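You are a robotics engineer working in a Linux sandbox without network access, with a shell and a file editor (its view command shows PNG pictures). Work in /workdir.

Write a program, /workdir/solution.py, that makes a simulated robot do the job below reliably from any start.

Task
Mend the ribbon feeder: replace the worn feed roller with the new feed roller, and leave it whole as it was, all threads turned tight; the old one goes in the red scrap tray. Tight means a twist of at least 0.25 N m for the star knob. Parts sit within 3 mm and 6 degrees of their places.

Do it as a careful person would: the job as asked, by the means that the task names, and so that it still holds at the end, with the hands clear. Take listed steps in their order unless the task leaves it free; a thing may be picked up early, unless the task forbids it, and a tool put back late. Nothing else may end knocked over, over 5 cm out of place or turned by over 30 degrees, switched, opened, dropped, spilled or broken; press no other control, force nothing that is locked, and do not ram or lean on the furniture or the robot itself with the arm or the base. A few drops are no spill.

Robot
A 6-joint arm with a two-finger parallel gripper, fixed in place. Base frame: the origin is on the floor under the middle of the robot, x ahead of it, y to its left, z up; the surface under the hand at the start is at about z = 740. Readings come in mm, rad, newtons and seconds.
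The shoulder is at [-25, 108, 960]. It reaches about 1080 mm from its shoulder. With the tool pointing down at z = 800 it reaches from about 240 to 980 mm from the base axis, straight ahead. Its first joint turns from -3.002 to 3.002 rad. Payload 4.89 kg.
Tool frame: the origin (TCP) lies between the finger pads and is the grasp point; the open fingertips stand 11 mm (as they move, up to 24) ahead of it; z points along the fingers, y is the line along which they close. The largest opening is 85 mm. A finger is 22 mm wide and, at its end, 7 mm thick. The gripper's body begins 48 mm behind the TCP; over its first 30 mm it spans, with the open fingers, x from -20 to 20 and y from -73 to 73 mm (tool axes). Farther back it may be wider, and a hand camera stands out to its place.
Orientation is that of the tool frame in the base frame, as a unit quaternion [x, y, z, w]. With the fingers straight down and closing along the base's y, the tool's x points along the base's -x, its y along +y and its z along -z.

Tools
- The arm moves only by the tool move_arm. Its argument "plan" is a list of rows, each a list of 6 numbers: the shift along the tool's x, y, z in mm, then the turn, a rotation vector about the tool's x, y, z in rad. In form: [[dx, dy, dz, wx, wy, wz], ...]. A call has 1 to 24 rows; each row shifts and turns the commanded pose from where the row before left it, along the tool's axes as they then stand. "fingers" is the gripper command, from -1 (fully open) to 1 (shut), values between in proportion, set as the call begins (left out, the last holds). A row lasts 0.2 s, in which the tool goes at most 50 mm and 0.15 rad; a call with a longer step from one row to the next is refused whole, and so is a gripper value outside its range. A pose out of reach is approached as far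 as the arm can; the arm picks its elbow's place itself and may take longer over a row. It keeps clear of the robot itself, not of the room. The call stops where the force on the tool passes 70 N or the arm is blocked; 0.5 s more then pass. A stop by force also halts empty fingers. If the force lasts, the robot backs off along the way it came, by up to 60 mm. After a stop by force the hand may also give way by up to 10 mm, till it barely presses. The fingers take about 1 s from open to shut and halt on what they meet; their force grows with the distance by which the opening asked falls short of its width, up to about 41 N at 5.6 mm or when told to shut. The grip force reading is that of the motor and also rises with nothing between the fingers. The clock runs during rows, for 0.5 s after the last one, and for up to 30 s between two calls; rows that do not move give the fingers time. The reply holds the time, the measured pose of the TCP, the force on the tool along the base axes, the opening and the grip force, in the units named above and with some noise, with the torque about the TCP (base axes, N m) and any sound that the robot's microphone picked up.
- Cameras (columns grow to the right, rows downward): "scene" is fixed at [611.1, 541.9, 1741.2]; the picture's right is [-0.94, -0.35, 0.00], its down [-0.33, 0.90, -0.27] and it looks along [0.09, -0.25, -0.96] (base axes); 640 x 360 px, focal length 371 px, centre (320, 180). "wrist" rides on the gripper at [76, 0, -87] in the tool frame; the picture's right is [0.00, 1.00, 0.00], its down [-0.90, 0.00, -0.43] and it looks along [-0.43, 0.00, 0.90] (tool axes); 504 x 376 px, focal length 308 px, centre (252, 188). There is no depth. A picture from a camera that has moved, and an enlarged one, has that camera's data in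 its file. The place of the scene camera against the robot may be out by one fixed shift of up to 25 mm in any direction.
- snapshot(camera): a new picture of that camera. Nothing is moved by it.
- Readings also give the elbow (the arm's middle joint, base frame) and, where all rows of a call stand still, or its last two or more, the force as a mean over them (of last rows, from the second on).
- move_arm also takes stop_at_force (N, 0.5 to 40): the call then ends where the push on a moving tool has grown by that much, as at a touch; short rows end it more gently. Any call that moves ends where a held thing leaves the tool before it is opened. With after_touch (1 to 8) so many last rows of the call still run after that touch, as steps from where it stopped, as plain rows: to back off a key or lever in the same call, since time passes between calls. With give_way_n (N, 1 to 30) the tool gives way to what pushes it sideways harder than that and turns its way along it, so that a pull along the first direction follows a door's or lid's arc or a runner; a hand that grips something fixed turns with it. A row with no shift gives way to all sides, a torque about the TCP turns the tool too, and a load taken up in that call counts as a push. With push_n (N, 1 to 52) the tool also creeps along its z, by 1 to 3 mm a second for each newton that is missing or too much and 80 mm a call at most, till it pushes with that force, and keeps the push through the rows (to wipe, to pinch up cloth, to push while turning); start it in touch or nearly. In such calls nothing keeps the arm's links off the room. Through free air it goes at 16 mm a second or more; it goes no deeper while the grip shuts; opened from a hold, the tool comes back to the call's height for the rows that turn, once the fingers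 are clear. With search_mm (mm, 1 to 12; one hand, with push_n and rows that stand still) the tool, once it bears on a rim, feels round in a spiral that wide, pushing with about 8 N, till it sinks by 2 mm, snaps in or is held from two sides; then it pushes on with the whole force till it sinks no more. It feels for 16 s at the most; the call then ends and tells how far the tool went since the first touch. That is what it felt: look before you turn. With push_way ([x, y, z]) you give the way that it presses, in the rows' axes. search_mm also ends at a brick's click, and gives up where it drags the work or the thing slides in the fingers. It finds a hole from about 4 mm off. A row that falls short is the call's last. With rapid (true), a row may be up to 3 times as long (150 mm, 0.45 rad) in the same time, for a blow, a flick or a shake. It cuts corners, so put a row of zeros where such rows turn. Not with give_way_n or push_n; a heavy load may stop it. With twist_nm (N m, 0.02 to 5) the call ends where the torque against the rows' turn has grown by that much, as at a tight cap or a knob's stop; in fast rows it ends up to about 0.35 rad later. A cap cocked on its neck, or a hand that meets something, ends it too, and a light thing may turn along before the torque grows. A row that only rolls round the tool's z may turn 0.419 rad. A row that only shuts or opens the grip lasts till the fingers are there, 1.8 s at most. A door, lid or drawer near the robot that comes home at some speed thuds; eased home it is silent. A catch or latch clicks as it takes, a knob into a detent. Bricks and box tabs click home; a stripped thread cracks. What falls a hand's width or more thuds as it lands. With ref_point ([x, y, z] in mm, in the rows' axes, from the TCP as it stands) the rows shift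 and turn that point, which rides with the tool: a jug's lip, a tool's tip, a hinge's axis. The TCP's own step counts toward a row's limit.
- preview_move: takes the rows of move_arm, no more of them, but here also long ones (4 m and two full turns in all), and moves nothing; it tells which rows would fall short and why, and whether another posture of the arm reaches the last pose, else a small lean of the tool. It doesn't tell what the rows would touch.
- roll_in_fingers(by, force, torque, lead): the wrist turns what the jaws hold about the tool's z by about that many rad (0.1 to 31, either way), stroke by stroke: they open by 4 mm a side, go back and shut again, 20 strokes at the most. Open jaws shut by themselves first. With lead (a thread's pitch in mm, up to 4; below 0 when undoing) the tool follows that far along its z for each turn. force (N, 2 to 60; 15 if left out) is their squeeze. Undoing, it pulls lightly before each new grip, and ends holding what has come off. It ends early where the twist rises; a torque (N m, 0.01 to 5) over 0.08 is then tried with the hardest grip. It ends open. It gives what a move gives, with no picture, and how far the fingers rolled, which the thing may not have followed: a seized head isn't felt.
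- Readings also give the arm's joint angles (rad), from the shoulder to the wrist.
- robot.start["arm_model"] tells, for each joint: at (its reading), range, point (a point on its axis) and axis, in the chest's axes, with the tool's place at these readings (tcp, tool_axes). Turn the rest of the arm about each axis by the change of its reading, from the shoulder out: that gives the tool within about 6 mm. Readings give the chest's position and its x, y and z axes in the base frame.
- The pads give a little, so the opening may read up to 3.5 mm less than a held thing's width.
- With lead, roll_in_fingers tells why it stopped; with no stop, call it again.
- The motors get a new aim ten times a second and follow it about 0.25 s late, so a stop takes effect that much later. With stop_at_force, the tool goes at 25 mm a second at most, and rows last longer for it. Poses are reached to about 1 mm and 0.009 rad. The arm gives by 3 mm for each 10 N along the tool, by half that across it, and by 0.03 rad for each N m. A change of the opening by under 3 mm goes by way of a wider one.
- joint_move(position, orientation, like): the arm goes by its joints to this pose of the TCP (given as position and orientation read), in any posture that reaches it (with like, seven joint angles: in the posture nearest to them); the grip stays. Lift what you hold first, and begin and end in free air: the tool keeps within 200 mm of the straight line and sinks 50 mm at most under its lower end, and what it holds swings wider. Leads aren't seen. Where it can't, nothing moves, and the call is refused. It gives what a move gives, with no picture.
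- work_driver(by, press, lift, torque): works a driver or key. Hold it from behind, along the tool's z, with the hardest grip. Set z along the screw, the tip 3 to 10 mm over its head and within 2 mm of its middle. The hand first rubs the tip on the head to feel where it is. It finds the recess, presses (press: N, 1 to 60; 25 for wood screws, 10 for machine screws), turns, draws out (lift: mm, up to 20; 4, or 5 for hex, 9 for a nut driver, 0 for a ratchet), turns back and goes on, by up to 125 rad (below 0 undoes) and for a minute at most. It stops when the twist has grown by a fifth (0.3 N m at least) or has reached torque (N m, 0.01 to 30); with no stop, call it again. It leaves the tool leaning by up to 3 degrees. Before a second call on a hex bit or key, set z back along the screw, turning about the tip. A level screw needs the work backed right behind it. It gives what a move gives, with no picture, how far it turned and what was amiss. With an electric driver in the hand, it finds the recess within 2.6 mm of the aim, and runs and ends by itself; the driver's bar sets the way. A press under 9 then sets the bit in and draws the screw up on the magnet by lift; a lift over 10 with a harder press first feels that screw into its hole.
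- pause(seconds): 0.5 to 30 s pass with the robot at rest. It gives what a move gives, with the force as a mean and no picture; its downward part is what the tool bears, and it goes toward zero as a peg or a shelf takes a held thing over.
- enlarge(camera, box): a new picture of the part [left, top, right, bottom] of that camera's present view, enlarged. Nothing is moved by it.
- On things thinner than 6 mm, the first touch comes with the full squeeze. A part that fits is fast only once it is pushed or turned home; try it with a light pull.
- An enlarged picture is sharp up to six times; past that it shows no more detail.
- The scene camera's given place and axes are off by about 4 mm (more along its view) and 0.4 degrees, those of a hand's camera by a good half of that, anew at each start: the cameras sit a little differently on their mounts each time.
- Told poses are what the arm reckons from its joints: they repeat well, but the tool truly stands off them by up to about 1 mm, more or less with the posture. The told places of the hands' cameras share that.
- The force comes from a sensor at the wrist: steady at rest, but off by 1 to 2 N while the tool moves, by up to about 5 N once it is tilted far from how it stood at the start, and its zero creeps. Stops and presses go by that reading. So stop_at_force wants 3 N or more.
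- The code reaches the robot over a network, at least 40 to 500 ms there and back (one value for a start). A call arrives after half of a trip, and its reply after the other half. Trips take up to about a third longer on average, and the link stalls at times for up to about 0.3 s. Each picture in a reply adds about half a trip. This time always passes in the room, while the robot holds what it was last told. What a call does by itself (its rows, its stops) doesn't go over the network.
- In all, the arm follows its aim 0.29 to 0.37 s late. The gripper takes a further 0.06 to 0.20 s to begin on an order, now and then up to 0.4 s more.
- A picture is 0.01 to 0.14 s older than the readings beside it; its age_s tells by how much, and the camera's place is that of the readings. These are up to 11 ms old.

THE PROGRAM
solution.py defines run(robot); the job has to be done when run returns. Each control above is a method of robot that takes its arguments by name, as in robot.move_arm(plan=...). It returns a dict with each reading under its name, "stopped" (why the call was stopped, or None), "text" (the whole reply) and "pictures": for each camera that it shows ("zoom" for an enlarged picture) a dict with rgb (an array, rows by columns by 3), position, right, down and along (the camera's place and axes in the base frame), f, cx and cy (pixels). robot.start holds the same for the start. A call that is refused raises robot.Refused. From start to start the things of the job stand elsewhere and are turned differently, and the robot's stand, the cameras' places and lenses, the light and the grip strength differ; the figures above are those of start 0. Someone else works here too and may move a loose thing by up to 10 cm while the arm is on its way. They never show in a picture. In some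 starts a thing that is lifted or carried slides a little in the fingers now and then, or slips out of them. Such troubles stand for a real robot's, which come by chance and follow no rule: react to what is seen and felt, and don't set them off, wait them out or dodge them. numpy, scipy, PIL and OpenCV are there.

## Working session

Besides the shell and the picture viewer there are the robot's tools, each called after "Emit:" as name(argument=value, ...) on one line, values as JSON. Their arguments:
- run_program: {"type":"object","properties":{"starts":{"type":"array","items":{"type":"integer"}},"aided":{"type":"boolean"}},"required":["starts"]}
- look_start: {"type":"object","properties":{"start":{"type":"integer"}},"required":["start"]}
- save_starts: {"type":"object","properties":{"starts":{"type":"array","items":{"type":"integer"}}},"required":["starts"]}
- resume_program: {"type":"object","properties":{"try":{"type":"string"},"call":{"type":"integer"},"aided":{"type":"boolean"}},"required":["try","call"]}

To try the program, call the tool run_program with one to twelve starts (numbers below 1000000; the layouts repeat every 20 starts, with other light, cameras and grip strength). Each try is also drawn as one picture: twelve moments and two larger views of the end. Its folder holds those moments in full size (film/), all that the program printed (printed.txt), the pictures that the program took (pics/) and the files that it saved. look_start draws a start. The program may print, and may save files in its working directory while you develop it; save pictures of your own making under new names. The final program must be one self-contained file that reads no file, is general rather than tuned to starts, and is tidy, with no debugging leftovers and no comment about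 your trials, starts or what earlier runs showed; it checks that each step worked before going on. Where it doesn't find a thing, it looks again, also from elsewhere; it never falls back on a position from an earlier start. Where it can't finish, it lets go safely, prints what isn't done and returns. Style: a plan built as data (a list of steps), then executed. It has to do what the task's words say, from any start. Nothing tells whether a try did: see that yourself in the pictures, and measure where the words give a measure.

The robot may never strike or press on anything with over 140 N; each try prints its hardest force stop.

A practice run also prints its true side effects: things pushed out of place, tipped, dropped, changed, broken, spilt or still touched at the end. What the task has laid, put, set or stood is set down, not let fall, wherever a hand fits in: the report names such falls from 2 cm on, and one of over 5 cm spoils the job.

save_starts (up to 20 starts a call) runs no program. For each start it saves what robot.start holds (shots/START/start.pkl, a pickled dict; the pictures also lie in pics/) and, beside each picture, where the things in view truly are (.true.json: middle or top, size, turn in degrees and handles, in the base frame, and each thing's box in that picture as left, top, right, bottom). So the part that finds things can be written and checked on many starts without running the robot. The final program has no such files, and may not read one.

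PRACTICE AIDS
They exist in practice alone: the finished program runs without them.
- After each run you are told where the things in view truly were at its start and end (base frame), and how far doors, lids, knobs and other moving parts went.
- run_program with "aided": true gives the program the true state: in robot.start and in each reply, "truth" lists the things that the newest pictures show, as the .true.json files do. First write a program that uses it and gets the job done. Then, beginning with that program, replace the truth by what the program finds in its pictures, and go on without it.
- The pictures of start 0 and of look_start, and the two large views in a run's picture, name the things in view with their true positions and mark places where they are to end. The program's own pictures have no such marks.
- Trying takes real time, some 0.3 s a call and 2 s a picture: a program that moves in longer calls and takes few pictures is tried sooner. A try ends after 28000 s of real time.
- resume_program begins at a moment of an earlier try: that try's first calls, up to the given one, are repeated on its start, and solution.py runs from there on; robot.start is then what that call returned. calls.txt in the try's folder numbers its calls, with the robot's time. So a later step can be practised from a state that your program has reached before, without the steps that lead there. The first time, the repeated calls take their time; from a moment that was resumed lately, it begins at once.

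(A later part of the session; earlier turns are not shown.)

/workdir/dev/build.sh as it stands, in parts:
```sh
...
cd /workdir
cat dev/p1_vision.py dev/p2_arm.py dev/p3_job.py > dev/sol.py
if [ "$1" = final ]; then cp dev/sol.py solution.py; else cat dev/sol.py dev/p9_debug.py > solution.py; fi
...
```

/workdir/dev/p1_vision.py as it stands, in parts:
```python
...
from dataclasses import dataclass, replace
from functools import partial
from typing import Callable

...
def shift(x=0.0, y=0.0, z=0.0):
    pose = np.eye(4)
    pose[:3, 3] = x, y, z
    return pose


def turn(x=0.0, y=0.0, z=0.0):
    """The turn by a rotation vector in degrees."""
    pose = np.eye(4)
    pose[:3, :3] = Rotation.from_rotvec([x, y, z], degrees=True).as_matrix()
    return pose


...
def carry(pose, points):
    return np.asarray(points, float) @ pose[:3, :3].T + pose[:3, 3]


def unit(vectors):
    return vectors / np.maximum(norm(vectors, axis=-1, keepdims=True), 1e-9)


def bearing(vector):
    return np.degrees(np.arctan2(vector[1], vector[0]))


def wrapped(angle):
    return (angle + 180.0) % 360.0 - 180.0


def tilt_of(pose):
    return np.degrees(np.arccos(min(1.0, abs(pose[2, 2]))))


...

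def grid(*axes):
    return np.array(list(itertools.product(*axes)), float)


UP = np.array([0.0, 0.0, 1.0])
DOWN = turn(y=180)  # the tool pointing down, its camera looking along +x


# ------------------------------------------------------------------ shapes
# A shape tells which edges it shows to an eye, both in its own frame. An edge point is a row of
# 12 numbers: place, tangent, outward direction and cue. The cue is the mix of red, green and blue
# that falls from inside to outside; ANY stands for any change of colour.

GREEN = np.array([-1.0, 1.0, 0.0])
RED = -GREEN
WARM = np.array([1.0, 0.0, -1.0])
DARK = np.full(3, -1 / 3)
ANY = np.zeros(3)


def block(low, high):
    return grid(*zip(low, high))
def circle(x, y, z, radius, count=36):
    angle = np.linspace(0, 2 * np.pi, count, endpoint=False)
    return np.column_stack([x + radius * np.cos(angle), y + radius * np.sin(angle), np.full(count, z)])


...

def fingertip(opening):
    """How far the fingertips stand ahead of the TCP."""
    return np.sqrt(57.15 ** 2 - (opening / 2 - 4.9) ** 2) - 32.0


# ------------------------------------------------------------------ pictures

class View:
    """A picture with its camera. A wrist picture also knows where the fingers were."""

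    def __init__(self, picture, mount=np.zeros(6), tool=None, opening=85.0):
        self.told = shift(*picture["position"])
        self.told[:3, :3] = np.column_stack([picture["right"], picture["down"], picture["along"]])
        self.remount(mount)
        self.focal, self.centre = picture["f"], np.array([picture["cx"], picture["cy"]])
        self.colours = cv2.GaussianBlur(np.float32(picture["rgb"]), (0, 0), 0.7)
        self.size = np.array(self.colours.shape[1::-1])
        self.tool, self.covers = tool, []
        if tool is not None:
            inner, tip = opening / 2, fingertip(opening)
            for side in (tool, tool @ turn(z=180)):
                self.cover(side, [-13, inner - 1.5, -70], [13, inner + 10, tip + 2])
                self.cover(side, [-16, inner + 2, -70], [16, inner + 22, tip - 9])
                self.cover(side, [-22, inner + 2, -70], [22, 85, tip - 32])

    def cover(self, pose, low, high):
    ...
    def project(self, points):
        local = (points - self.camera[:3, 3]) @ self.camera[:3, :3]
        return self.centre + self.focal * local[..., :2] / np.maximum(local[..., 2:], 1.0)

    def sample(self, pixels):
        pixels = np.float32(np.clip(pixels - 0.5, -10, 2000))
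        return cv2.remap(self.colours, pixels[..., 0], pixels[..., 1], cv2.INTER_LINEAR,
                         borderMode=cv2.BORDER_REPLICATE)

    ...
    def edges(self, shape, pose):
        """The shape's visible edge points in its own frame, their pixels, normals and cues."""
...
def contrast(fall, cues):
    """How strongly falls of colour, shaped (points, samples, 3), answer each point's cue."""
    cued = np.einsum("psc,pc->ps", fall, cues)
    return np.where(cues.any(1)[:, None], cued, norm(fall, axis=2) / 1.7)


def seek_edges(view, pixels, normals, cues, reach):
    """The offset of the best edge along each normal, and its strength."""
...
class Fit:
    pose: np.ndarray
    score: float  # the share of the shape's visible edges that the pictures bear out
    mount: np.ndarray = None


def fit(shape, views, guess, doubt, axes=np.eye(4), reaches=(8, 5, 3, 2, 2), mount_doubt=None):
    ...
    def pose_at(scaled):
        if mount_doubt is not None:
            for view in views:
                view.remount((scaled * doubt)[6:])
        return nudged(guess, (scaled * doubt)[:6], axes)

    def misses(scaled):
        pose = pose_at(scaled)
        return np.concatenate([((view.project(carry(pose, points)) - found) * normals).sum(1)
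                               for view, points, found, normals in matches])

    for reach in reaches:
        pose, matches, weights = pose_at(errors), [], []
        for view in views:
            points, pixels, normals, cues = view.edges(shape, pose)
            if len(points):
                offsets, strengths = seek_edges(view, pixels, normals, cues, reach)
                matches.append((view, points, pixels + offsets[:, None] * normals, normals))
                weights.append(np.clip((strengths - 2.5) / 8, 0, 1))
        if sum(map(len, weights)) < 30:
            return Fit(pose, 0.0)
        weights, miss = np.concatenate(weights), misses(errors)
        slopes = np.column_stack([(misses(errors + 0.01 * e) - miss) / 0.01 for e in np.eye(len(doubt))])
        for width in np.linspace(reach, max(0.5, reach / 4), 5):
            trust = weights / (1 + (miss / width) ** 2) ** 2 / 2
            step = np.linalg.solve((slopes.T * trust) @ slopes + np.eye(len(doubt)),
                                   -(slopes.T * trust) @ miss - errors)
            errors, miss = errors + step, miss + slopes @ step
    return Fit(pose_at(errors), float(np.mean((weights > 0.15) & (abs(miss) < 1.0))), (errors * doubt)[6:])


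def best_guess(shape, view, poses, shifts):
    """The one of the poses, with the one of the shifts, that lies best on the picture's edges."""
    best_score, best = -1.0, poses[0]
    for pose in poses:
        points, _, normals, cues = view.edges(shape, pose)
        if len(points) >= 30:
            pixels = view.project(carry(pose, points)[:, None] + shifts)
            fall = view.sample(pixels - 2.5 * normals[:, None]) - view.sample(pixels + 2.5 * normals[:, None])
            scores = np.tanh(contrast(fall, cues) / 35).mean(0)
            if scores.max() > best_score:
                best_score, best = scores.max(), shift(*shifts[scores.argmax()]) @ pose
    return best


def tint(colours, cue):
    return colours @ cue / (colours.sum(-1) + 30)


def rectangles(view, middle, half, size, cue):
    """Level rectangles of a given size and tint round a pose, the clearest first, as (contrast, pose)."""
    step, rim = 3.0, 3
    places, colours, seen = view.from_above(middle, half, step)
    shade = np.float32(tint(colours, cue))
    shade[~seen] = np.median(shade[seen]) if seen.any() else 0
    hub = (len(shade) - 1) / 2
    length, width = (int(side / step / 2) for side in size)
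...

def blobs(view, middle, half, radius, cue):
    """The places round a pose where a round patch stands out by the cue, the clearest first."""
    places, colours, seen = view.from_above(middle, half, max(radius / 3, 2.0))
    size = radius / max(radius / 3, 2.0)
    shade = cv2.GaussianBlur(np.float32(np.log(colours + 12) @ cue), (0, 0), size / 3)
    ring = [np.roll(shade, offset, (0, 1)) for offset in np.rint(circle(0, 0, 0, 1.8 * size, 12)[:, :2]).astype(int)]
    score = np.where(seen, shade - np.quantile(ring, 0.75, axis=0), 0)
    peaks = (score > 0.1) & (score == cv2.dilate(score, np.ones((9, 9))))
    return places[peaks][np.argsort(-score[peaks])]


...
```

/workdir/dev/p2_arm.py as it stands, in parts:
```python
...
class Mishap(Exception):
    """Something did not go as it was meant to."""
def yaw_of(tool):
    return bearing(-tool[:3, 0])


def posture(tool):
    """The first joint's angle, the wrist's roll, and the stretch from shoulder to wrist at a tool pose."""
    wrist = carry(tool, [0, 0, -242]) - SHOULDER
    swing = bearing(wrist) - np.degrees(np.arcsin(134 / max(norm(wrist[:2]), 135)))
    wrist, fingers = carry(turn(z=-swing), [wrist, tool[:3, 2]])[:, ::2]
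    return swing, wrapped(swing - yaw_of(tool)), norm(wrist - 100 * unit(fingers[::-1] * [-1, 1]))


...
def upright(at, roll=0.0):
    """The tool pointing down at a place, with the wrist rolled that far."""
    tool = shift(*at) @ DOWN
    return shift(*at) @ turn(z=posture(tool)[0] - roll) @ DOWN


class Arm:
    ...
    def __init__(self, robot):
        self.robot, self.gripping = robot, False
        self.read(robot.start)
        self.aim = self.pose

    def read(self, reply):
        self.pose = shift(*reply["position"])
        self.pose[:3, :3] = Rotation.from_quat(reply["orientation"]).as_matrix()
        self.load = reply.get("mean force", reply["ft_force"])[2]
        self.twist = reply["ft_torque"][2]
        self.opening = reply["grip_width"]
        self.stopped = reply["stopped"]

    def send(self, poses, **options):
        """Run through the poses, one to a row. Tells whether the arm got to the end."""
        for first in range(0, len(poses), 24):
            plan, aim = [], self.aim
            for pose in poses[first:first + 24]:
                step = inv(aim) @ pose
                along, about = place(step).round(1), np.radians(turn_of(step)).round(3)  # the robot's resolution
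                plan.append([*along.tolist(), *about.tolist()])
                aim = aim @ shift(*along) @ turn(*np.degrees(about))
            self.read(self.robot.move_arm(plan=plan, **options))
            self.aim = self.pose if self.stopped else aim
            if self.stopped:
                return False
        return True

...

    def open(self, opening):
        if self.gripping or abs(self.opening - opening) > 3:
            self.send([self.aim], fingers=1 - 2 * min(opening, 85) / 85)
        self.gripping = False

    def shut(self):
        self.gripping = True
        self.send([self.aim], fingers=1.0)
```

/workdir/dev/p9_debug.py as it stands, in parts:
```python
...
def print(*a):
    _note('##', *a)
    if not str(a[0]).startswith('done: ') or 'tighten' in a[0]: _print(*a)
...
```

```bash
cd /workdir; python3 - <<'E'
p='dev/p1_vision.py'; s=open(p).read()
def rep(a,b):
    global s
    assert s.count(a)==1,(s.count(a),a)
    s=s.replace(a,b)
rep("from functools import partial\n","from functools import partial, reduce\n")
rep("return np.degrees(np.arccos(min(1.0, abs(pose[2, 2]))))","return np.degrees(np.arccos(np.clip(pose[2, 2], -1, 1)))")
rep('''def grid(*axes):
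    return np.array(list(itertools.product(*axes)), float)
''','''def grid(*axes):
    return np.array(list(itertools.product(*axes)), float)


def turns(axis, angles):
    return [turn(**{axis: angle}) for angle in angles]


def chains(*choices):
    """Every product of one pose from each list."""
    return reduce(lambda heads, tails: (heads[:, None] @ np.array(tails)).reshape(-1, 4, 4), choices, np.eye(4)[None])


def clearance(points, solids):
    """How near the points come to the solids, below 0 if inside. A solid is a pose and boxes in its frame."""
    gaps = []
    for pose, boxes in solids:
        local, boxes = carry(inv(pose), points), np.array(boxes, float)
        gaps.append(np.maximum(boxes[:, :1] - local, local - boxes[:, 1:]).max(2).min())
    return min(gaps)
''')
rep('''    score: float  # the share of the shape's visible edges that the pictures bear out''','''    score: float  # the share of the shape's visible edges that the least favourable picture bears out''')
rep('''            if len(points):
                offsets, strengths = seek_edges(view, pixels, normals, cues, reach)
                matches.append((view, points, pixels + offsets[:, None] * normals, normals))
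                weights.append(np.clip((strengths - 2.5) / 8, 0, 1))
        if sum(map(len, weights)) < 30:
            return Fit(pose, 0.0)
        weights, miss = np.concatenate(weights), misses(errors)
''','''            if len(points) < FEWEST_EDGES:
                return Fit(pose, 0.0)
            offsets, strengths = seek_edges(view, pixels, normals, cues, reach)
            matches.append((view, points, pixels + offsets[:, None] * normals, normals))
            weights.append(np.clip((strengths - 2.5) / 8, 0, 1))
        ends = np.cumsum([len(some) for some in weights])[:-1]
        weights, miss = np.concatenate(weights), misses(errors)
''')
rep('''    return Fit(pose_at(errors), float(np.mean((weights > 0.15) & (abs(miss) < 1.0))), (errors * doubt)[6:])''',
'''    borne_out = np.split((weights > 0.15) & (abs(miss) < 1.0), ends)
    return Fit(pose_at(errors), min(some.mean() for some in borne_out), (errors * doubt)[6:])''')
old=s[s.index("def best_guess("):s.index("def tint(")]
rep(old,'''def best_guesses(shape, view, poses, shifts):
    """The poses, each with the best of the shifts, in the order of how well they lie on the picture's edges."""
    guesses = []
    for pose in poses:
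        points, _, normals, cues = view.edges(shape, pose)
        scores = np.full(len(shifts), -1.0)
        if len(points) >= FEWEST_EDGES:
            pixels = view.project(carry(pose, points)[:, None] + shifts)
            fall = view.sample(pixels - 2.5 * normals[:, None]) - view.sample(pixels + 2.5 * normals[:, None])
            scores = np.tanh(contrast(fall, cues) / 35).mean(0)
        guesses.append((scores.max(), shift(*shifts[scores.argmax()]) @ pose))
    return [pose for _, pose in sorted(guesses, key=lambda guess: -guess[0])]


''')
rep('''# ------------------------------------------------------------------ pictures

''','''# ------------------------------------------------------------------ pictures

FEWEST_EDGES = 35  # with fewer edge points in sight, a shape counts as unseen


''')
rep('''def tint(colours, cue):
    return colours @ cue / (colours.sum(-1) + 30)
''','''def tint(colours, cue):
    return colours @ cue / (colours.sum(-1) + 30)


def darkness(colours):
    return -np.log(colours.mean(-1) + 12)


def likeness(colours, warmth):
    return -3 * abs(tint(colours, WARM) - warmth)
''')
rep('''def blobs(view, middle, half, radius, cue):
    """The places round a pose where a round patch stands out by the cue, the clearest first."""''','''def blobs(view, middle, half, radius, trait):
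    """The places round a pose where a round patch stands out by a trait of its colour, the clearest first."""''')
rep("np.float32(np.log(colours + 12) @ cue)","np.float32(trait(colours))")
rep('''def fingertip(opening):
    """How far the fingertips stand ahead of the TCP."""
    return np.sqrt(57.15 ** 2 - (opening / 2 - 4.9) ** 2) - 32.0
''','''def fingertip(opening):
    """How far the fingertips stand ahead of the TCP."""
    return np.sqrt(57.15 ** 2 - (opening / 2 - 4.9) ** 2) - 32.0


def hand_points(width, opening):
    """Points on the hand, its camera and the wrist, as the fingers shut from an opening to a width."""
    tip, sides = fingertip(width), np.array([[-1], [1]])
    fingers = grid([-11, -4, 4, 11], (sides * np.linspace(width / 2, opening / 2 + 7, 4)).ravel(), [tip, tip - 12])
    knuckles = grid([-14, 0, 14], (sides * [opening / 2 + 10, opening / 2 + 20]).ravel(), [tip - 24, tip - 40])
    body = grid([-20, 20], [-70, -35, 0, 35, 70], [-48])
    camera = grid([60, 95], [-18, 18], [-72, -105])
    wrist = [circle(0, 0, z, radius, 8) for z, radius in ((-85, 42), (-150, 45), (-240, 65))]
    return np.vstack([fingers, knuckles, body, camera] + wrist)


# Boxes round what is solid, in the frames of the feeder and of the tray.
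UPRIGHTS = [((-72, -12, 12), (-48, 12, 54)), ((42, -18, 12), (78, 18, 50)), ((100, -48, 12), (160, 18, 60))]
PINS = [((x - 4, -4, 12), (x + 4, 4, top)) for x, top in ((-60, 76), (16.6, 67), (60.1, 67))]
GUIDE = [((28, -56, 12), (52, -48, 48))]
BOLTS = [((x - 7, y - 7, 12), (x + 7, y + 7, 19)) for x in (-111, 171) for y in (-51, 51)]
GROUND = [((-125, -65, 0), (185, 65, 12)), ((-2000, -2000, -500), (2000, 2000, 0))]
TRAY = [((-65, -65, 0), (65, 65, 4))]
TRAY += [((x, -65, 0), (x + 4, 65, 30)) for x in (-65, 61)] + [((-65, y, 0), (65, y + 4, 30)) for y in (-65, 61)]
''')
open(p,'w').write(s)

p='dev/p2_arm.py'; s=open(p).read()
rep('''    wrist, fingers = carry(turn(z=-swing), [wrist, tool[:3, 2]])[:, ::2]
    return swing, wrapped(swing - yaw_of(tool)), norm(wrist - 100 * unit(fingers[::-1] * [-1, 1]))
''','''    outward, sideways = turn(z=swing)[:3, :2].T
    link = unit(np.cross(tool[:3, 2], sideways))
    roll = -bearing(-link @ tool[:3, :2])
    return swing, roll, np.hypot(*(wrist - 100 * link) @ np.column_stack([outward, UP]))
''')
rep('''        self.robot, self.gripping = robot, False
''','''        self.robot = robot
        self.grip = None  # the opening at which the fingers shut, till they are opened again
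''')
rep('''    def send(self, poses''','''    def slipped(self):
        return self.grip is not None and self.opening < self.grip - 8

    def send(self, poses''')
rep('''            if self.stopped:
                return False
''','''            if self.slipped():
                raise Mishap("the part slipped out of the fingers")
            if self.stopped:
                return False
''')
old=s[s.index("    def open(self"):]
rep(old,'''    def open(self, opening):
        shut, self.grip = self.grip is not None, None
        if shut or abs(self.opening - opening) > 3:
            self.send([self.aim], fingers=1 - 2 * min(opening, 85) / 85)

    def shut(self):
        self.send([self.aim], fingers=1.0)
        self.grip = self.opening
''')
open(p,'w').write(s)
E
cat dev/p1_vision.py dev/p2_arm.py > /tmp/n12.py; cat dev/old1.py dev/old2.py > /tmp/o12.py; python3 - <<'E'
import sys; sys.path.insert(0,'/tmp')
import n12 as N, o12 as O, numpy as np
for roll in (0,60,-120):
  for lean in (0,-50,30):
    t=O.upright([560,150,900],roll)@O.turn(y=lean)
    print(roll,lean,np.round(O.posture(t),1),np.round(N.posture(t),1))
E
grep -h "" runs/016_start16/calls.txt | tail -3; grep -E "^6[2-4] " runs/015_start16/trace.txt | cut -c1-100
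```

```text
0 0 [  1.8   0.  443.6] [  1.8  -0.  443.6]
0 -50 [  1.8   0.  255.6] [  1.8   0.  255.6]
0 30 [  1.8   0.  574.7] [  1.8  -0.  574.7]
60 0 [  1.8  60.  443.6] [  1.8  60.  443.6]
60 -50 [ 22.1  80.2 397.5] [ 22.1  75.  397.5]
60 30 [ -8.9  49.3 492.1] [ -8.9  45.2 492.1]
-120 0 [   1.8 -120.   443.6] [   1.8 -120.   443.6]
-120 -50 [ -13.7 -135.5  531.2] [ -13.7 -147.7  531.2]
-120 30 [  14.7 -107.1  409.6] [  14.7 -109.6  409.6]
97 195.2 s move_arm
98 195.3 s snapshot
99 195.4 s enlarge
62 t 133.8 6  [604.5, 180.5, 860.7] y149.8 t4.6 j-144 F [-0.39, -0.52, -0.46] T 0.0 w 33.7  
63 PIC 11 wrist
64 t 135.0 2  [604.6, 180.5, 860.6] y149.8 t4.6 j-144 F [0.2, -0.3, -0.2] T 0.0 w 33.7  
```

```bash
cd /workdir && ls dev && cat dev/build.sh && wc -l dev/p*.py && cat dev/p1_vision.py
```

```text
build.sh
exp1.py
fitdims.py
head0.py
head1.py
head2.py
lib.py
m1.py
old1.py
old2.py
old3.py
p1_vision.py
p2_arm.py
p3_job.py
p9_debug.py
sheet.py
show.py
slides.py
sol.py
t1.py
t10.py
t2.py
t3.py
t4.py
t5.py
t6.py
t7.py
t8.py
t9.py
u1.py
u10.py
u2.py
u3.py
u4.py
u5.py
u6.py
u7.py
u8.py
u9.py
util.py
v0.py
#!/bin/bash
cd /workdir
cat dev/p1_vision.py dev/p2_arm.py dev/p3_job.py > dev/sol.py
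if [ "$1" = final ]; then cp dev/sol.py solution.py; else cat dev/sol.py dev/p9_debug.py > solution.py; fi
python3 -c "import ast,sys; ast.parse(open('solution.py').read()); import importlib; sys.dont_write_bytecode=True; sys.path.insert(0,'.'); import solution" && wc -l solution.py
  474 dev/p1_vision.py
  134 dev/p2_arm.py
  542 dev/p3_job.py
   58 dev/p9_debug.py
 1208 total
"""Replace the ribbon feeder's worn feed roller with the new one.

The job is the list PLAN at the end of this file. Things are found roughly by colour and then
exactly by fitting their edges in the wrist camera's pictures. Lengths are in mm, angles in
degrees, and a pose is a 4 x 4 matrix in the base frame.
"""
import itertools
from dataclasses import dataclass, replace
from functools import partial, reduce
from typing import Callable

import cv2
import numpy as np
from numpy.linalg import inv, norm
from scipy.spatial.transform import Rotation

ROUGH_TABLE_Z = 740.0


# ------------------------------------------------------------------ geometry

def shift(x=0.0, y=0.0, z=0.0):
    pose = np.eye(4)
    pose[:3, 3] = x, y, z
    return pose


def turn(x=0.0, y=0.0, z=0.0):
    """The turn by a rotation vector in degrees."""
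    pose = np.eye(4)
    pose[:3, :3] = Rotation.from_rotvec([x, y, z], degrees=True).as_matrix()
    return pose


def turn_of(pose):
    return Rotation.from_matrix(pose[:3, :3]).as_rotvec(degrees=True)


def place(pose):
    return pose[:3, 3].copy()


def placed(pose, at):
    """The same orientation at another place."""
    return shift(*(np.asarray(at) - place(pose))) @ pose


def nudged(pose, by, axes=np.eye(4)):
    """The pose shifted by by[:3] and turned about its own origin by by[3:], along the given axes."""
    rot = axes[:3, :3]
    return placed(turn(*rot @ by[3:]) @ pose, place(pose) + rot @ by[:3])


def carry(pose, points):
    return np.asarray(points, float) @ pose[:3, :3].T + pose[:3, 3]


def unit(vectors):
    return vectors / np.maximum(norm(vectors, axis=-1, keepdims=True), 1e-9)


def bearing(vector):
    return np.degrees(np.arctan2(vector[1], vector[0]))


def wrapped(angle):
    return (angle + 180.0) % 360.0 - 180.0


def tilt_of(pose):
    return np.degrees(np.arccos(np.clip(pose[2, 2], -1, 1)))


def blend(a, b, share):
    """The pose that share of the way from a to b."""
    return nudged(a, share * np.r_[place(b) - place(a), turn_of(b @ inv(a))])


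def raised(pose, z):
    """The pose, lifted to at least that height."""
    return shift(z=max(0.0, z - pose[2, 3])) @ pose


def levelled(pose):
    return placed(turn(z=bearing(pose[:3, 0])), place(pose))


def apart(a, b):
    """The level distance between two poses."""
    return norm(a[:2, 3] - b[:2, 3])


def grid(*axes):
    return np.array(list(itertools.product(*axes)), float)


def turns(axis, angles):
    return [turn(**{axis: angle}) for angle in angles]


def chains(*choices):
    """Every product of one pose from each list."""
    return reduce(lambda heads, tails: (heads[:, None] @ np.array(tails)).reshape(-1, 4, 4), choices, np.eye(4)[None])


def clearance(points, solids):
    """How near the points come to the solids, below 0 if inside. A solid is a pose and boxes in its frame."""
    gaps = []
    for pose, boxes in solids:
        local, boxes = carry(inv(pose), points), np.array(boxes, float)
        gaps.append(np.maximum(boxes[:, :1] - local, local - boxes[:, 1:]).max(2).min())
    return min(gaps)


UP = np.array([0.0, 0.0, 1.0])
DOWN = turn(y=180)  # the tool pointing down, its camera looking along +x


# ------------------------------------------------------------------ shapes
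# A shape tells which edges it shows to an eye, both in its own frame. An edge point is a row of
# 12 numbers: place, tangent, outward direction and cue. The cue is the mix of red, green and blue
# that falls from inside to outside; ANY stands for any change of colour.

GREEN = np.array([-1.0, 1.0, 0.0])
RED = -GREEN
WARM = np.array([1.0, 0.0, -1.0])
DARK = np.full(3, -1 / 3)
ANY = np.zeros(3)


def block(low, high):
    return grid(*zip(low, high))


def circle(x, y, z, radius, count=36):
    angle = np.linspace(0, 2 * np.pi, count, endpoint=False)
    return np.column_stack([x + radius * np.cos(angle), y + radius * np.sin(angle), np.full(count, z)])


def loop(corners, step, cue):
    """Evenly spaced edge points round a closed polygon."""
    sides = np.roll(corners, -1, axis=0) - corners
    ends = np.r_[0, np.cumsum(norm(sides, axis=1))]
    run = np.arange(step / 2, ends[-1], step)
    side = np.searchsorted(ends, run) - 1
    tangents = unit(sides[side])
    points = corners[side] + tangents * (run - ends[side])[:, None]
    return np.hstack([points, tangents, unit(points - corners.mean(0)), np.tile(cue, (len(run), 1))])


def outline(corners, eye, step, cue):
    """The silhouette of a convex body."""
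    rays = corners - eye
    ahead = unit(rays.mean(0))
    across = unit(np.cross(ahead, [0.31, 0.83, 0.17]))
    flat = np.column_stack([rays @ across, rays @ np.cross(ahead, across)]) / (rays @ ahead)[:, None]
    return loop(corners[cv2.convexHull(np.float32(1000 * flat), returnPoints=False).ravel()], step, cue)


def hidden(points, eye, low, high):
    """Which points an upright box hides from the eye."""
    rays = eye - points + 1e-9
    a, b = (np.array(low) - points) / rays, (np.array(high) - points) / rays
    enter, leave = np.minimum(a, b).max(1), np.maximum(a, b).min(1)
    return (enter < leave) & (leave > 0.01) & (enter < 1)


def feeder_edges(eye):
    """Plate, bolt washers and motor slots. The origin is on the table under the middle of the
    bridge, and x runs along the bridge from the knob to the motor."""
    plate = np.vstack([block([-125, -62.5, 2.5], [185, 62.5, 9.5]), block([-122.5, -65, 2.5], [182.5, 65, 9.5]),
                       block([-122.5, -62.5, 0], [182.5, 62.5, 12])])
    edges = [outline(plate, eye, 4, GREEN)]
    edges += [loop(circle(x, y, 12.6, 10.4), 2, -GREEN) for x in (-111, 171) for y in (-51, 51)]
    edges += [outline(block([110, y - 3.95, 58.7], [150, y + 3.95, 59.7]), eye, 3, -GREEN) for y in (5, -9, -23, -37)]
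    edges = np.vstack(edges)
    for body in (([-78, -17, 52], [78, 17, 68]), ([-82, -20, 66], [-38, 20, 94]), ([100, -50, 12], [166, 24, 56])):
        edges = edges[~hidden(edges[:, :3], eye, *body)]
    return edges


def tray_edges(eye):
    return outline(block([-65, -65, 0], [65, 65, 30]), eye, 3, RED)


def roller_edges(eye, cue):
    end = 17.0 * np.sign(eye[2])
    body = np.vstack([circle(0, 0, z, r) for z, r in ((-17, 24.2), (-16.2, 24.9), (16.2, 24.9), (17, 24.2))])
    edges = [outline(body, eye, 1.5, cue)]
    if abs(eye[2]) > 17 + 0.3 * norm(eye[:2]):
        edges += [loop(circle(0, 0, end, 11.0), 1, -cue), loop(circle(0, 0, end, 5.4), 1.5, ANY)]
    return np.vstack(edges)


def bridge_edges(eye):
    face = 6.0 * np.sign(eye[2])
    corners = block([-76, -15, -6], [76, 15, 6])
    edges = [outline(corners, eye, 9, ANY), loop(corners[[0, 2, 6, 4]] * [1, 1, 0] + [0, 0, face], 6, ANY)]
    if abs(eye[2]) > 6 + 0.3 * norm(eye[:2]):
        edges += [loop(circle(x, 0, face, radius), 1, ANY) for x, radius in ((-60, 4.8), (16.7, 4.6), (60.1, 4.6))]
    return np.vstack(edges)


def knob_radius(angle, z):
    """The knob is a six-lobed head on a round hub."""
    return np.where(z > -1.1, 17.85 + 2.1 * np.cos(6 * angle), 11.1) * (abs(z) < 13)


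def prism_edges(radius, low, high, count, eye):
    """The silhouette edges of a prism about z, and the creases where its face meets its flank."""
    angle = np.linspace(0, 2 * np.pi, count, endpoint=False)
    ring = circle(0, 0, 0, radius(angle, (low + high) / 2), count)
    tangents = unit(np.roll(ring, -1, axis=0) - np.roll(ring, 1, axis=0))
    outward = np.cross(tangents, UP)
    facing = ((eye - ring) * outward).sum(1) > 0
    silhouette, creases = [], [np.zeros((0, 12))]
    for z, way in ((low, -1), (high, 1)):
        rim = np.hstack([ring + z * UP, tangents, outward + way * UP, np.tile(ANY, (count, 1))])
        if (eye[2] - z) * way > 0:
            silhouette.append(rim[~facing])
            creases.append(rim[facing][::3])
        else:
            silhouette.append(rim[facing][::2])
    if abs(eye[2]) < norm(eye[:2]):
        silhouette += [np.r_[ring[k] + z * UP, UP, outward[k], ANY]
                       for k in np.flatnonzero(facing != np.roll(facing, 1)) for z in np.arange(low + 1, high, 1.5)]
    return np.vstack(silhouette), np.vstack(creases)


def knob_edges(eye):
    def clear(edges, reach):
        line = edges[:, None, :3] + reach[:, None] * unit(eye - edges[:, :3])[:, None]
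        x, y, z = np.moveaxis(line + 0.3 * edges[:, None, 6:9], 2, 0)
        return edges[(np.hypot(x, y) > knob_radius(np.arctan2(y, x), z)).all(1)]

    reach = np.arange(1.0, 32.0)
    head, hub = prism_edges(knob_radius, -1.1, 13, 120, eye), prism_edges(knob_radius, -13, -1.1, 60, eye)
    edges = [clear(np.vstack([head[0], hub[0]]), np.r_[-reach, reach]), clear(np.vstack([head[1], hub[1]]), reach)]
    if eye[2] < -13 - 0.5 * norm(eye[:2]):
        edges.append(loop(circle(0, 0, -13, 4.4), 0.8, DARK))
    return np.vstack(edges)


def fingertip(opening):
    """How far the fingertips stand ahead of the TCP."""
    return np.sqrt(57.15 ** 2 - (opening / 2 - 4.9) ** 2) - 32.0


def hand_points(width, opening):
    """Points on the hand, its camera and the wrist, as the fingers shut from an opening to a width."""
    tip, sides = fingertip(width), np.array([[-1], [1]])
    fingers = grid([-11, -4, 4, 11], (sides * np.linspace(width / 2, opening / 2 + 7, 4)).ravel(), [tip, tip - 12])
    knuckles = grid([-14, 0, 14], (sides * [opening / 2 + 10, opening / 2 + 20]).ravel(), [tip - 24, tip - 40])
    body = grid([-20, 20], [-70, -35, 0, 35, 70], [-48])
    camera = grid([60, 95], [-18, 18], [-72, -105])
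    wrist = [circle(0, 0, z, radius, 8) for z, radius in ((-85, 42), (-150, 45), (-240, 65))]
    return np.vstack([fingers, knuckles, body, camera] + wrist)


# Boxes round what is solid, in the frames of the feeder and of the tray.
UPRIGHTS = [((-72, -12, 12), (-48, 12, 54)), ((42, -18, 12), (78, 18, 50)), ((100, -48, 12), (160, 18, 60))]
PINS = [((x - 4, -4, 12), (x + 4, 4, top)) for x, top in ((-60, 76), (16.6, 67), (60.1, 67))]
GUIDE = [((28, -56, 12), (52, -48, 48))]
BOLTS = [((x - 7, y - 7, 12), (x + 7, y + 7, 19)) for x in (-111, 171) for y in (-51, 51)]
GROUND = [((-125, -65, 0), (185, 65, 12)), ((-2000, -2000, -500), (2000, 2000, 0))]
TRAY = [((-65, -65, 0), (65, 65, 4))]
TRAY += [((x, -65, 0), (x + 4, 65, 30)) for x in (-65, 61)] + [((-65, y, 0), (65, y + 4, 30)) for y in (-65, 61)]


# ------------------------------------------------------------------ pictures

FEWEST_EDGES = 35  # with fewer edge points in sight, a shape counts as unseen


class View:
    """A picture with its camera. A wrist picture also knows where the fingers were."""

    def __init__(self, picture, mount=np.zeros(6), tool=None, opening=85.0):
        self.told = shift(*picture["position"])
        self.told[:3, :3] = np.column_stack([picture["right"], picture["down"], picture["along"]])
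        self.remount(mount)
        self.focal, self.centre = picture["f"], np.array([picture["cx"], picture["cy"]])
        self.colours = cv2.GaussianBlur(np.float32(picture["rgb"]), (0, 0), 0.7)
        self.size = np.array(self.colours.shape[1::-1])
        self.tool, self.covers = tool, []
        if tool is not None:
            inner, tip = opening / 2, fingertip(opening)
            for side in (tool, tool @ turn(z=180)):
                self.cover(side, [-13, inner - 1.5, -70], [13, inner + 10, tip + 2])
                self.cover(side, [-16, inner + 2, -70], [16, inner + 22, tip - 9])
                self.cover(side, [-22, inner + 2, -70], [22, 85, tip - 32])

    def cover(self, pose, low, high):
        """Note a box that hides what lies behind it."""
        self.covers.append((inv(pose), low, high))

    def remount(self, mount):
        """Correct the told camera pose for the way the camera truly sits on its mount."""
        self.camera = self.told @ shift(*mount[:3]) @ turn(*mount[3:])

    def project(self, points):
        local = (points - self.camera[:3, 3]) @ self.camera[:3, :3]
        return self.centre + self.focal * local[..., :2] / np.maximum(local[..., 2:], 1.0)

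    def sample(self, pixels):
        pixels = np.float32(np.clip(pixels - 0.5, -10, 2000))
        return cv2.remap(self.colours, pixels[..., 0], pixels[..., 1], cv2.INTER_LINEAR,
                         borderMode=cv2.BORDER_REPLICATE)

    def shows(self, points):
        """Which points lie in the picture and are not hidden."""
        pixels = self.project(points)
        shown = ((pixels > 4) & (pixels < self.size - 4)).all(1)
        for into, low, high in self.covers:
            shown[shown] = ~hidden(carry(into, points[shown]), place(into @ self.camera), low, high)
        return shown

    def from_above(self, middle, half, step):
        """The square round a pose as seen from straight above: places, colours, and what is seen."""
        ticks = np.arange(-half, half + 0.1, step)
        places = carry(middle, np.stack(np.meshgrid(ticks, ticks, [0.0]), axis=-1)[:, :, 0])
        seen = self.shows(places.reshape(-1, 3)).reshape(places.shape[:2])
        return places, self.sample(self.project(places)), seen

    def edges(self, shape, pose):
        """The shape's visible edge points in its own frame, their pixels, normals and cues."""
        edges = shape(place(inv(pose) @ self.camera))
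        edges = edges[self.shows(carry(pose, edges[:, :3]))] if len(edges) else edges
        points = edges[:, :3]
        pixels, ahead, outside = (self.project(carry(pose, points + 0.05 * way))
                                  for way in (0, edges[:, 3:6], edges[:, 6:9]))
        normals = unit(ahead - pixels)[:, ::-1] * [1, -1]
        normals *= np.where(((outside - pixels) * normals).sum(1) < 0, -1, 1)[:, None]
        return points, pixels, normals, edges[:, 9:]


def contrast(fall, cues):
    """How strongly falls of colour, shaped (points, samples, 3), answer each point's cue."""
    cued = np.einsum("psc,pc->ps", fall, cues)
    return np.where(cues.any(1)[:, None], cued, norm(fall, axis=2) / 1.7)


def seek_edges(view, pixels, normals, cues, reach):
    """The offset of the best edge along each normal, and its strength."""
    run = np.arange(-reach - 2, reach + 2.01, 0.5)
    line = pixels[:, None] + run[:, None] * normals[:, None]
    sideways = (normals[:, ::-1] * [1, -1])[:, None]
    profile = sum(view.sample(line + k * sideways) for k in (-1, 0, 1)) / 3
    strength = contrast(profile[:, :-3] - profile[:, 3:], cues)
    run = (run[:-3] + run[3:])[1:-1] / 2
    before, here, after = strength[:, :-2], strength[:, 1:-1], strength[:, 2:]
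    peaks = np.where((here >= before) & (here > after), here, 0)
    best = np.arange(len(pixels)), np.argmax(peaks * np.exp(-(run / reach) ** 2), axis=1)
    bend = np.minimum(before - 2 * here + after, -1e-6)
    return run[best[1]] + 0.25 * np.clip(((before - after) / bend)[best], -1, 1), peaks[best]


@dataclass
class Fit:
    pose: np.ndarray
    score: float  # the share of the shape's visible edges that the least favourable picture bears out
    mount: np.ndarray = None


def fit(shape, views, guess, doubt, axes=np.eye(4), reaches=(8, 5, 3, 2, 2), mount_doubt=None):
    """Fit a shape's pose to the pictures. doubt gives the likely errors of the guess along and about
    the axes. With mount_doubt the wrist camera's mounting error is fitted too."""
    doubt = np.r_[doubt, () if mount_doubt is None else mount_doubt]
    errors = np.zeros(len(doubt))

    def pose_at(scaled):
        if mount_doubt is not None:
            for view in views:
                view.remount((scaled * doubt)[6:])
        return nudged(guess, (scaled * doubt)[:6], axes)

    def misses(scaled):
        pose = pose_at(scaled)
        return np.concatenate([((view.project(carry(pose, points)) - found) * normals).sum(1)
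                               for view, points, found, normals in matches])

    for reach in reaches:
        pose, matches, weights = pose_at(errors), [], []
        for view in views:
            points, pixels, normals, cues = view.edges(shape, pose)
            if len(points) < FEWEST_EDGES:
                return Fit(pose, 0.0)
            offsets, strengths = seek_edges(view, pixels, normals, cues, reach)
            matches.append((view, points, pixels + offsets[:, None] * normals, normals))
            weights.append(np.clip((strengths - 2.5) / 8, 0, 1))
        ends = np.cumsum([len(some) for some in weights])[:-1]
        weights, miss = np.concatenate(weights), misses(errors)
        slopes = np.column_stack([(misses(errors + 0.01 * e) - miss) / 0.01 for e in np.eye(len(doubt))])
        for width in np.linspace(reach, max(0.5, reach / 4), 5):
            trust = weights / (1 + (miss / width) ** 2) ** 2 / 2
            step = np.linalg.solve((slopes.T * trust) @ slopes + np.eye(len(doubt)),
                                   -(slopes.T * trust) @ miss - errors)
            errors, miss = errors + step, miss + slopes @ step
    borne_out = np.split((weights > 0.15) & (abs(miss) < 1.0), ends)
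    return Fit(pose_at(errors), min(some.mean() for some in borne_out), (errors * doubt)[6:])


def best_guesses(shape, view, poses, shifts):
    """The poses, each with the best of the shifts, in the order of how well they lie on the picture's edges."""
    guesses = []
    for pose in poses:
        points, _, normals, cues = view.edges(shape, pose)
        scores = np.full(len(shifts), -1.0)
        if len(points) >= FEWEST_EDGES:
            pixels = view.project(carry(pose, points)[:, None] + shifts)
            fall = view.sample(pixels - 2.5 * normals[:, None]) - view.sample(pixels + 2.5 * normals[:, None])
            scores = np.tanh(contrast(fall, cues) / 35).mean(0)
        guesses.append((scores.max(), shift(*shifts[scores.argmax()]) @ pose))
    return [pose for _, pose in sorted(guesses, key=lambda guess: -guess[0])]


def tint(colours, cue):
    return colours @ cue / (colours.sum(-1) + 30)


def darkness(colours):
    return -np.log(colours.mean(-1) + 12)


def likeness(colours, warmth):
    return -3 * abs(tint(colours, WARM) - warmth)


def rectangles(view, middle, half, size, cue):
    """Level rectangles of a given size and tint round a pose, the clearest first, as (contrast, pose)."""
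    step, rim = 3.0, 3
    places, colours, seen = view.from_above(middle, half, step)
    shade = np.float32(tint(colours, cue))
    shade[~seen] = np.median(shade[seen]) if seen.any() else 0
    hub = (len(shade) - 1) / 2
    length, width = (int(side / step / 2) for side in size)
    found = []
    for yaw in range(0, 90 if length == width else 180, 4):
        turned = cv2.warpAffine(shade, cv2.getRotationMatrix2D((hub, hub), yaw, 1), shade.shape,
                                borderMode=cv2.BORDER_REPLICATE)
        sides = []
        for axis, reach, strip in ((0, width, (2 * length, 2 * rim - 1)), (1, length, (2 * rim - 1, 2 * width))):
            mean = cv2.blur(turned, strip)
            sides += [np.roll(mean, way * (reach - rim), axis) - np.roll(mean, way * (reach + rim), axis)
                      for way in (-1, 1)]
        score = np.minimum.reduce(sides) * 0.6 + sum(sides) * 0.1
        row, column = np.unravel_index(score.argmax(), score.shape)
        pose = middle @ turn(z=yaw) @ shift((column - hub) * step, (row - hub) * step)
        found.append((float(score.max()), pose))
    distinct = []
    for score, pose in sorted(found, key=lambda item: -item[0]):
        if score > 0.025 and all(apart(pose, other) > 100 for _, other in distinct):
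            distinct.append((score, pose))
    return distinct


def blobs(view, middle, half, radius, trait):
    """The places round a pose where a round patch stands out by a trait of its colour, the clearest first."""
    places, colours, seen = view.from_above(middle, half, max(radius / 3, 2.0))
    size = radius / max(radius / 3, 2.0)
    shade = cv2.GaussianBlur(np.float32(trait(colours)), (0, 0), size / 3)
    ring = [np.roll(shade, offset, (0, 1)) for offset in np.rint(circle(0, 0, 0, 1.8 * size, 12)[:, :2]).astype(int)]
    score = np.where(seen, shade - np.quantile(ring, 0.75, axis=0), 0)
    peaks = (score > 0.1) & (score == cv2.dilate(score, np.ones((9, 9))))
    return places[peaks][np.argsort(-score[peaks])]


def clutter(view, middle, half, bare):
    """The places round a pose, and for each how unlike the bare table it looks (0 to 1, or unseen)."""
    places, colours, seen = view.from_above(middle, half, 3.0)
    shade = cv2.GaussianBlur(np.float32(np.log((colours + 12) / (bare + 12))), (0, 0), 1.0)
    grey = shade.mean(2)
    signs = (norm(shade - grey[..., None], axis=2) / 0.07, np.hypot(*np.gradient(grey)) / 0.05, abs(grey) / 0.45)
    return places, np.where(seen, np.clip(np.maximum.reduce(signs) - 1, 0, 1), np.nan)
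```

```bash
cd /workdir && cat dev/p2_arm.py && cat dev/p9_debug.py
```

```text
# ------------------------------------------------------------------ the arm

SHOULDER = np.array([60.0, 0.0, 960.0])  # where the first joint's axis passes the shoulder
MOST_ROLL = 165.0
MOST_STRETCH = 806.0


class Mishap(Exception):
    """Something did not go as it was meant to."""


def yaw_of(tool):
    return bearing(-tool[:3, 0])


def posture(tool):
    """The first joint's angle, the wrist's roll, and the stretch from shoulder to wrist at a tool pose."""
    wrist = carry(tool, [0, 0, -242]) - SHOULDER
    swing = bearing(wrist) - np.degrees(np.arcsin(134 / max(norm(wrist[:2]), 135)))
    outward, sideways = turn(z=swing)[:3, :2].T
    link = unit(np.cross(tool[:3, 2], sideways))
    roll = -bearing(-link @ tool[:3, :2])
    return swing, roll, np.hypot(*(wrist - 100 * link) @ np.column_stack([outward, UP]))


def reachable(tool):
    _, roll, stretch = posture(tool)
    return abs(roll) < MOST_ROLL and stretch < MOST_STRETCH and norm(place(tool)[:2] - SHOULDER[:2]) > 280


def within_reach(tool):
    """The pose, drawn towards the robot as far as the arm needs."""
    while posture(tool)[2] > MOST_STRETCH:
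        tool = shift(*5 * unit((SHOULDER - place(tool))[:2])) @ tool
    return tool


def upright(at, roll=0.0):
    """The tool pointing down at a place, with the wrist rolled that far."""
    tool = shift(*at) @ DOWN
    return shift(*at) @ turn(z=posture(tool)[0] - roll) @ DOWN


class Arm:
    """Moves the tool between poses. The robot takes steps from the pose that it was last told, which
    it does not report, so that pose is tracked in self.aim."""

    def __init__(self, robot):
        self.robot = robot
        self.grip = None  # the opening at which the fingers shut, till they are opened again
        self.read(robot.start)
        self.aim = self.pose

    def read(self, reply):
        self.pose = shift(*reply["position"])
        self.pose[:3, :3] = Rotation.from_quat(reply["orientation"]).as_matrix()
        self.load = reply.get("mean force", reply["ft_force"])[2]
        self.twist = reply["ft_torque"][2]
        self.opening = reply["grip_width"]
        self.stopped = reply["stopped"]

    def slipped(self):
        return self.grip is not None and self.opening < self.grip - 8

    def send(self, poses, **options):
        """Run through the poses, one to a row. Tells whether the arm got to the end."""
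        for first in range(0, len(poses), 24):
            plan, aim = [], self.aim
            for pose in poses[first:first + 24]:
                step = inv(aim) @ pose
                along, about = place(step).round(1), np.radians(turn_of(step)).round(3)  # the robot's resolution
                plan.append([*along.tolist(), *about.tolist()])
                aim = aim @ shift(*along) @ turn(*np.degrees(about))
            self.read(self.robot.move_arm(plan=plan, **options))
            self.aim = self.pose if self.stopped else aim
            if self.slipped():
                raise Mishap("the part slipped out of the fingers")
            if self.stopped:
                return False
        return True

    def go(self, *corners):
        """Move through free air by way of these poses, keeping the wrist within its range."""
        for _ in range(3):
            poses = [self.aim]
            for corner in corners:
                start = poses[-1]
                swing, roll, _ = np.subtract(posture(corner), posture(start))
                unturned = nudged(corner, [0, 0, 0, 0, 0, roll - swing])
                length = norm(place(corner) - place(start))
                angle = abs(swing - roll) + norm(turn_of(unturned @ inv(start)))
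                count = int(np.ceil(max(length / 40, angle / 8) - 0.007))
                poses += [nudged(blend(start, unturned, k / count), [0, 0, 0, 0, 0, (swing - roll) * k / count])
                          for k in range(1, count + 1)] + [corner] * min(count, 2)
            if not self.send(poses[1:]):
                raise Mishap(f"the arm was {self.stopped}")
            miss = inv(self.aim) @ self.pose
            if norm(place(miss)) < 1.4 and norm(turn_of(miss)) < 0.7:
                self.aim = blend(self.aim, self.pose, 0.25)
                return
            self.aim, corners = self.pose, corners[-1:]
        raise Mishap("the arm does not get where it is sent")

    def feel(self, goal, force, gently=0.0):
        """Go straight to the goal, the last stretch gently, but stop at a touch. Tells whether it got there."""
        start, length = self.aim, max(norm(place(goal) - place(self.aim)), 0.1)
        brisk = max(length - gently, 0.0)
        marks = np.r_[np.linspace(0, brisk, int(np.ceil(brisk / 20)) + 1)[1:],
                      np.linspace(brisk, length, int(np.ceil((length - brisk) / 1.6)) + 1)[1:]]
        if self.send([blend(start, goal, mark / length) for mark in marks], stop_at_force=force):
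            return True
        self.aim = blend(start, goal, (place(self.pose) - place(start)) @ (place(goal) - place(start)) / length ** 2)
        return False

    def give_way(self):
        """Aim at where the tool has been pushed to sideways."""
        self.send([placed(self.aim, [*place(self.pose)[:2], self.aim[2, 3]])] * 2)

    def roll(self, angle, rise=0.0, rest=2, **options):
        """Turn about the fingers' axis, anticlockwise from above, rising as it goes."""
        count = int(np.ceil(abs(angle) / 22))
        poses = [self.aim @ shift(z=-rise * k / count) @ turn(z=-angle * k / count) for k in range(1, count + 1)]
        return self.send(poses + poses[-1:] * rest, **options)

    def open(self, opening):
        shut, self.grip = self.grip is not None, None
        if shut or abs(self.opening - opening) > 3:
            self.send([self.aim], fingers=1 - 2 * min(opening, 85) / 85)

    def shut(self):
        self.send([self.aim], fingers=1.0)
        self.grip = self.opening


# ---- development logging
import pickle as _pickle, time as _time, traceback as _tb
np.set_printoptions(precision=2, suppress=True, linewidth=200)
_LOG, _TRACE = [], []
def _note(*a):
    _TRACE.append(' '.join(str(x) for x in a))
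def _p(T):
    return '%s y%.1f t%.1f' % (np.round(place(T), 1), bearing(T[:3, 0]), tilt_of(T))
def _wrap_method(cls, name):
    f = getattr(cls, name)
    def g(self, *a, **k):
        _note('>', name, *[x.name for x in a if isinstance(x, Part)])
        r = f(self, *a, **k)
        if isinstance(r, (float, bool, np.floating, np.bool_)): _note('<', name, r)
        if name == 'check_grip': _note('  in_hand', place(self.in_hand).round(1), turn_of(self.in_hand @ DOWN).round(1), 'at', _p(self.places[self.held]))
        if name == 'calibrate': _note('  feeder', _p(self.feeder), 'mount', self.mount, 'bare', self.bare)
        if name == 'locate': _note('  located', _p(r))
        return r
    setattr(cls, name, g)
for _n in ('calibrate', 'locate', 'seek', 'free_spots', 'straddle', 'lift', 'check_grip', 'lower', 'let_go', 'thread_on', 'recover', 'unscrew', 'start_thread', 'run_down', 'tray_in'):
    _wrap_method(Job, _n)
_fit = fit
def fit(shape, views, guess, *a, **k):
    r = _fit(shape, views, guess, *a, **k)
    if r.score > 0.4: _note('  fit', getattr(shape, '__name__', 'roller'), '%.2f' % r.score, _p(r.pose), 'moved', (place(r.pose) - place(guess)).round(1))
    return r
class _Robot:
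    def __init__(s, r): s.r, s.start, s.Refused, s.n, s.last = r, r.start, r.Refused, 0, r.start
    def move_arm(s, **k):
        s.n += 1
        try: r = s.r.move_arm(**k)
        except s.r.Refused as e:
            _note('REFUSED', e, k); raise
        s.last = r
        T = shift(*r['position']); T[:3, :3] = Rotation.from_quat(r['orientation']).as_matrix()
        _note(s.n, 't', r['t'], len(k['plan']), {a: round(b, 2) for a, b in k.items() if a != 'plan'} or '', r['position'], 'y%.1f t%.1f j%.0f' % (yaw_of(T), tilt_of(T), np.degrees(r['joint angles'][6])), 'F', r.get('mean force', r['ft_force']), 'T', r['ft_torque'][2], 'w', r['grip_width'], (r['stopped'] or '')[:90], [(a, r[a]) for a in r if 'sound' in a or 'heard' in a] or '')
        return r
    def snapshot(s, camera):
        s.n += 1
        r = s.r.snapshot(camera=camera)
        _note(s.n, 'PIC', len(_LOG), camera)
        _LOG.append(dict(tag=str(s.n), pic=r['pictures'][camera], truth=r.get('truth'), state={a: s.last[a] for a in ('position', 'orientation', 'grip_width')}))
        return r
_run = run
_print = print
def print(*a):
    _note('##', *a)
    if not str(a[0]).startswith('done: ') or 'tighten' in a[0]: _print(*a)
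def run(robot):
    try:
        _run(_Robot(robot))
    except Exception:
        _note(_tb.format_exc()); _print(_tb.format_exc()[-700:])
    finally:
        open('trace.txt', 'w').write('\n'.join(_TRACE) + '\n')
        _pickle.dump(_LOG, open('log.pkl', 'wb'))
```

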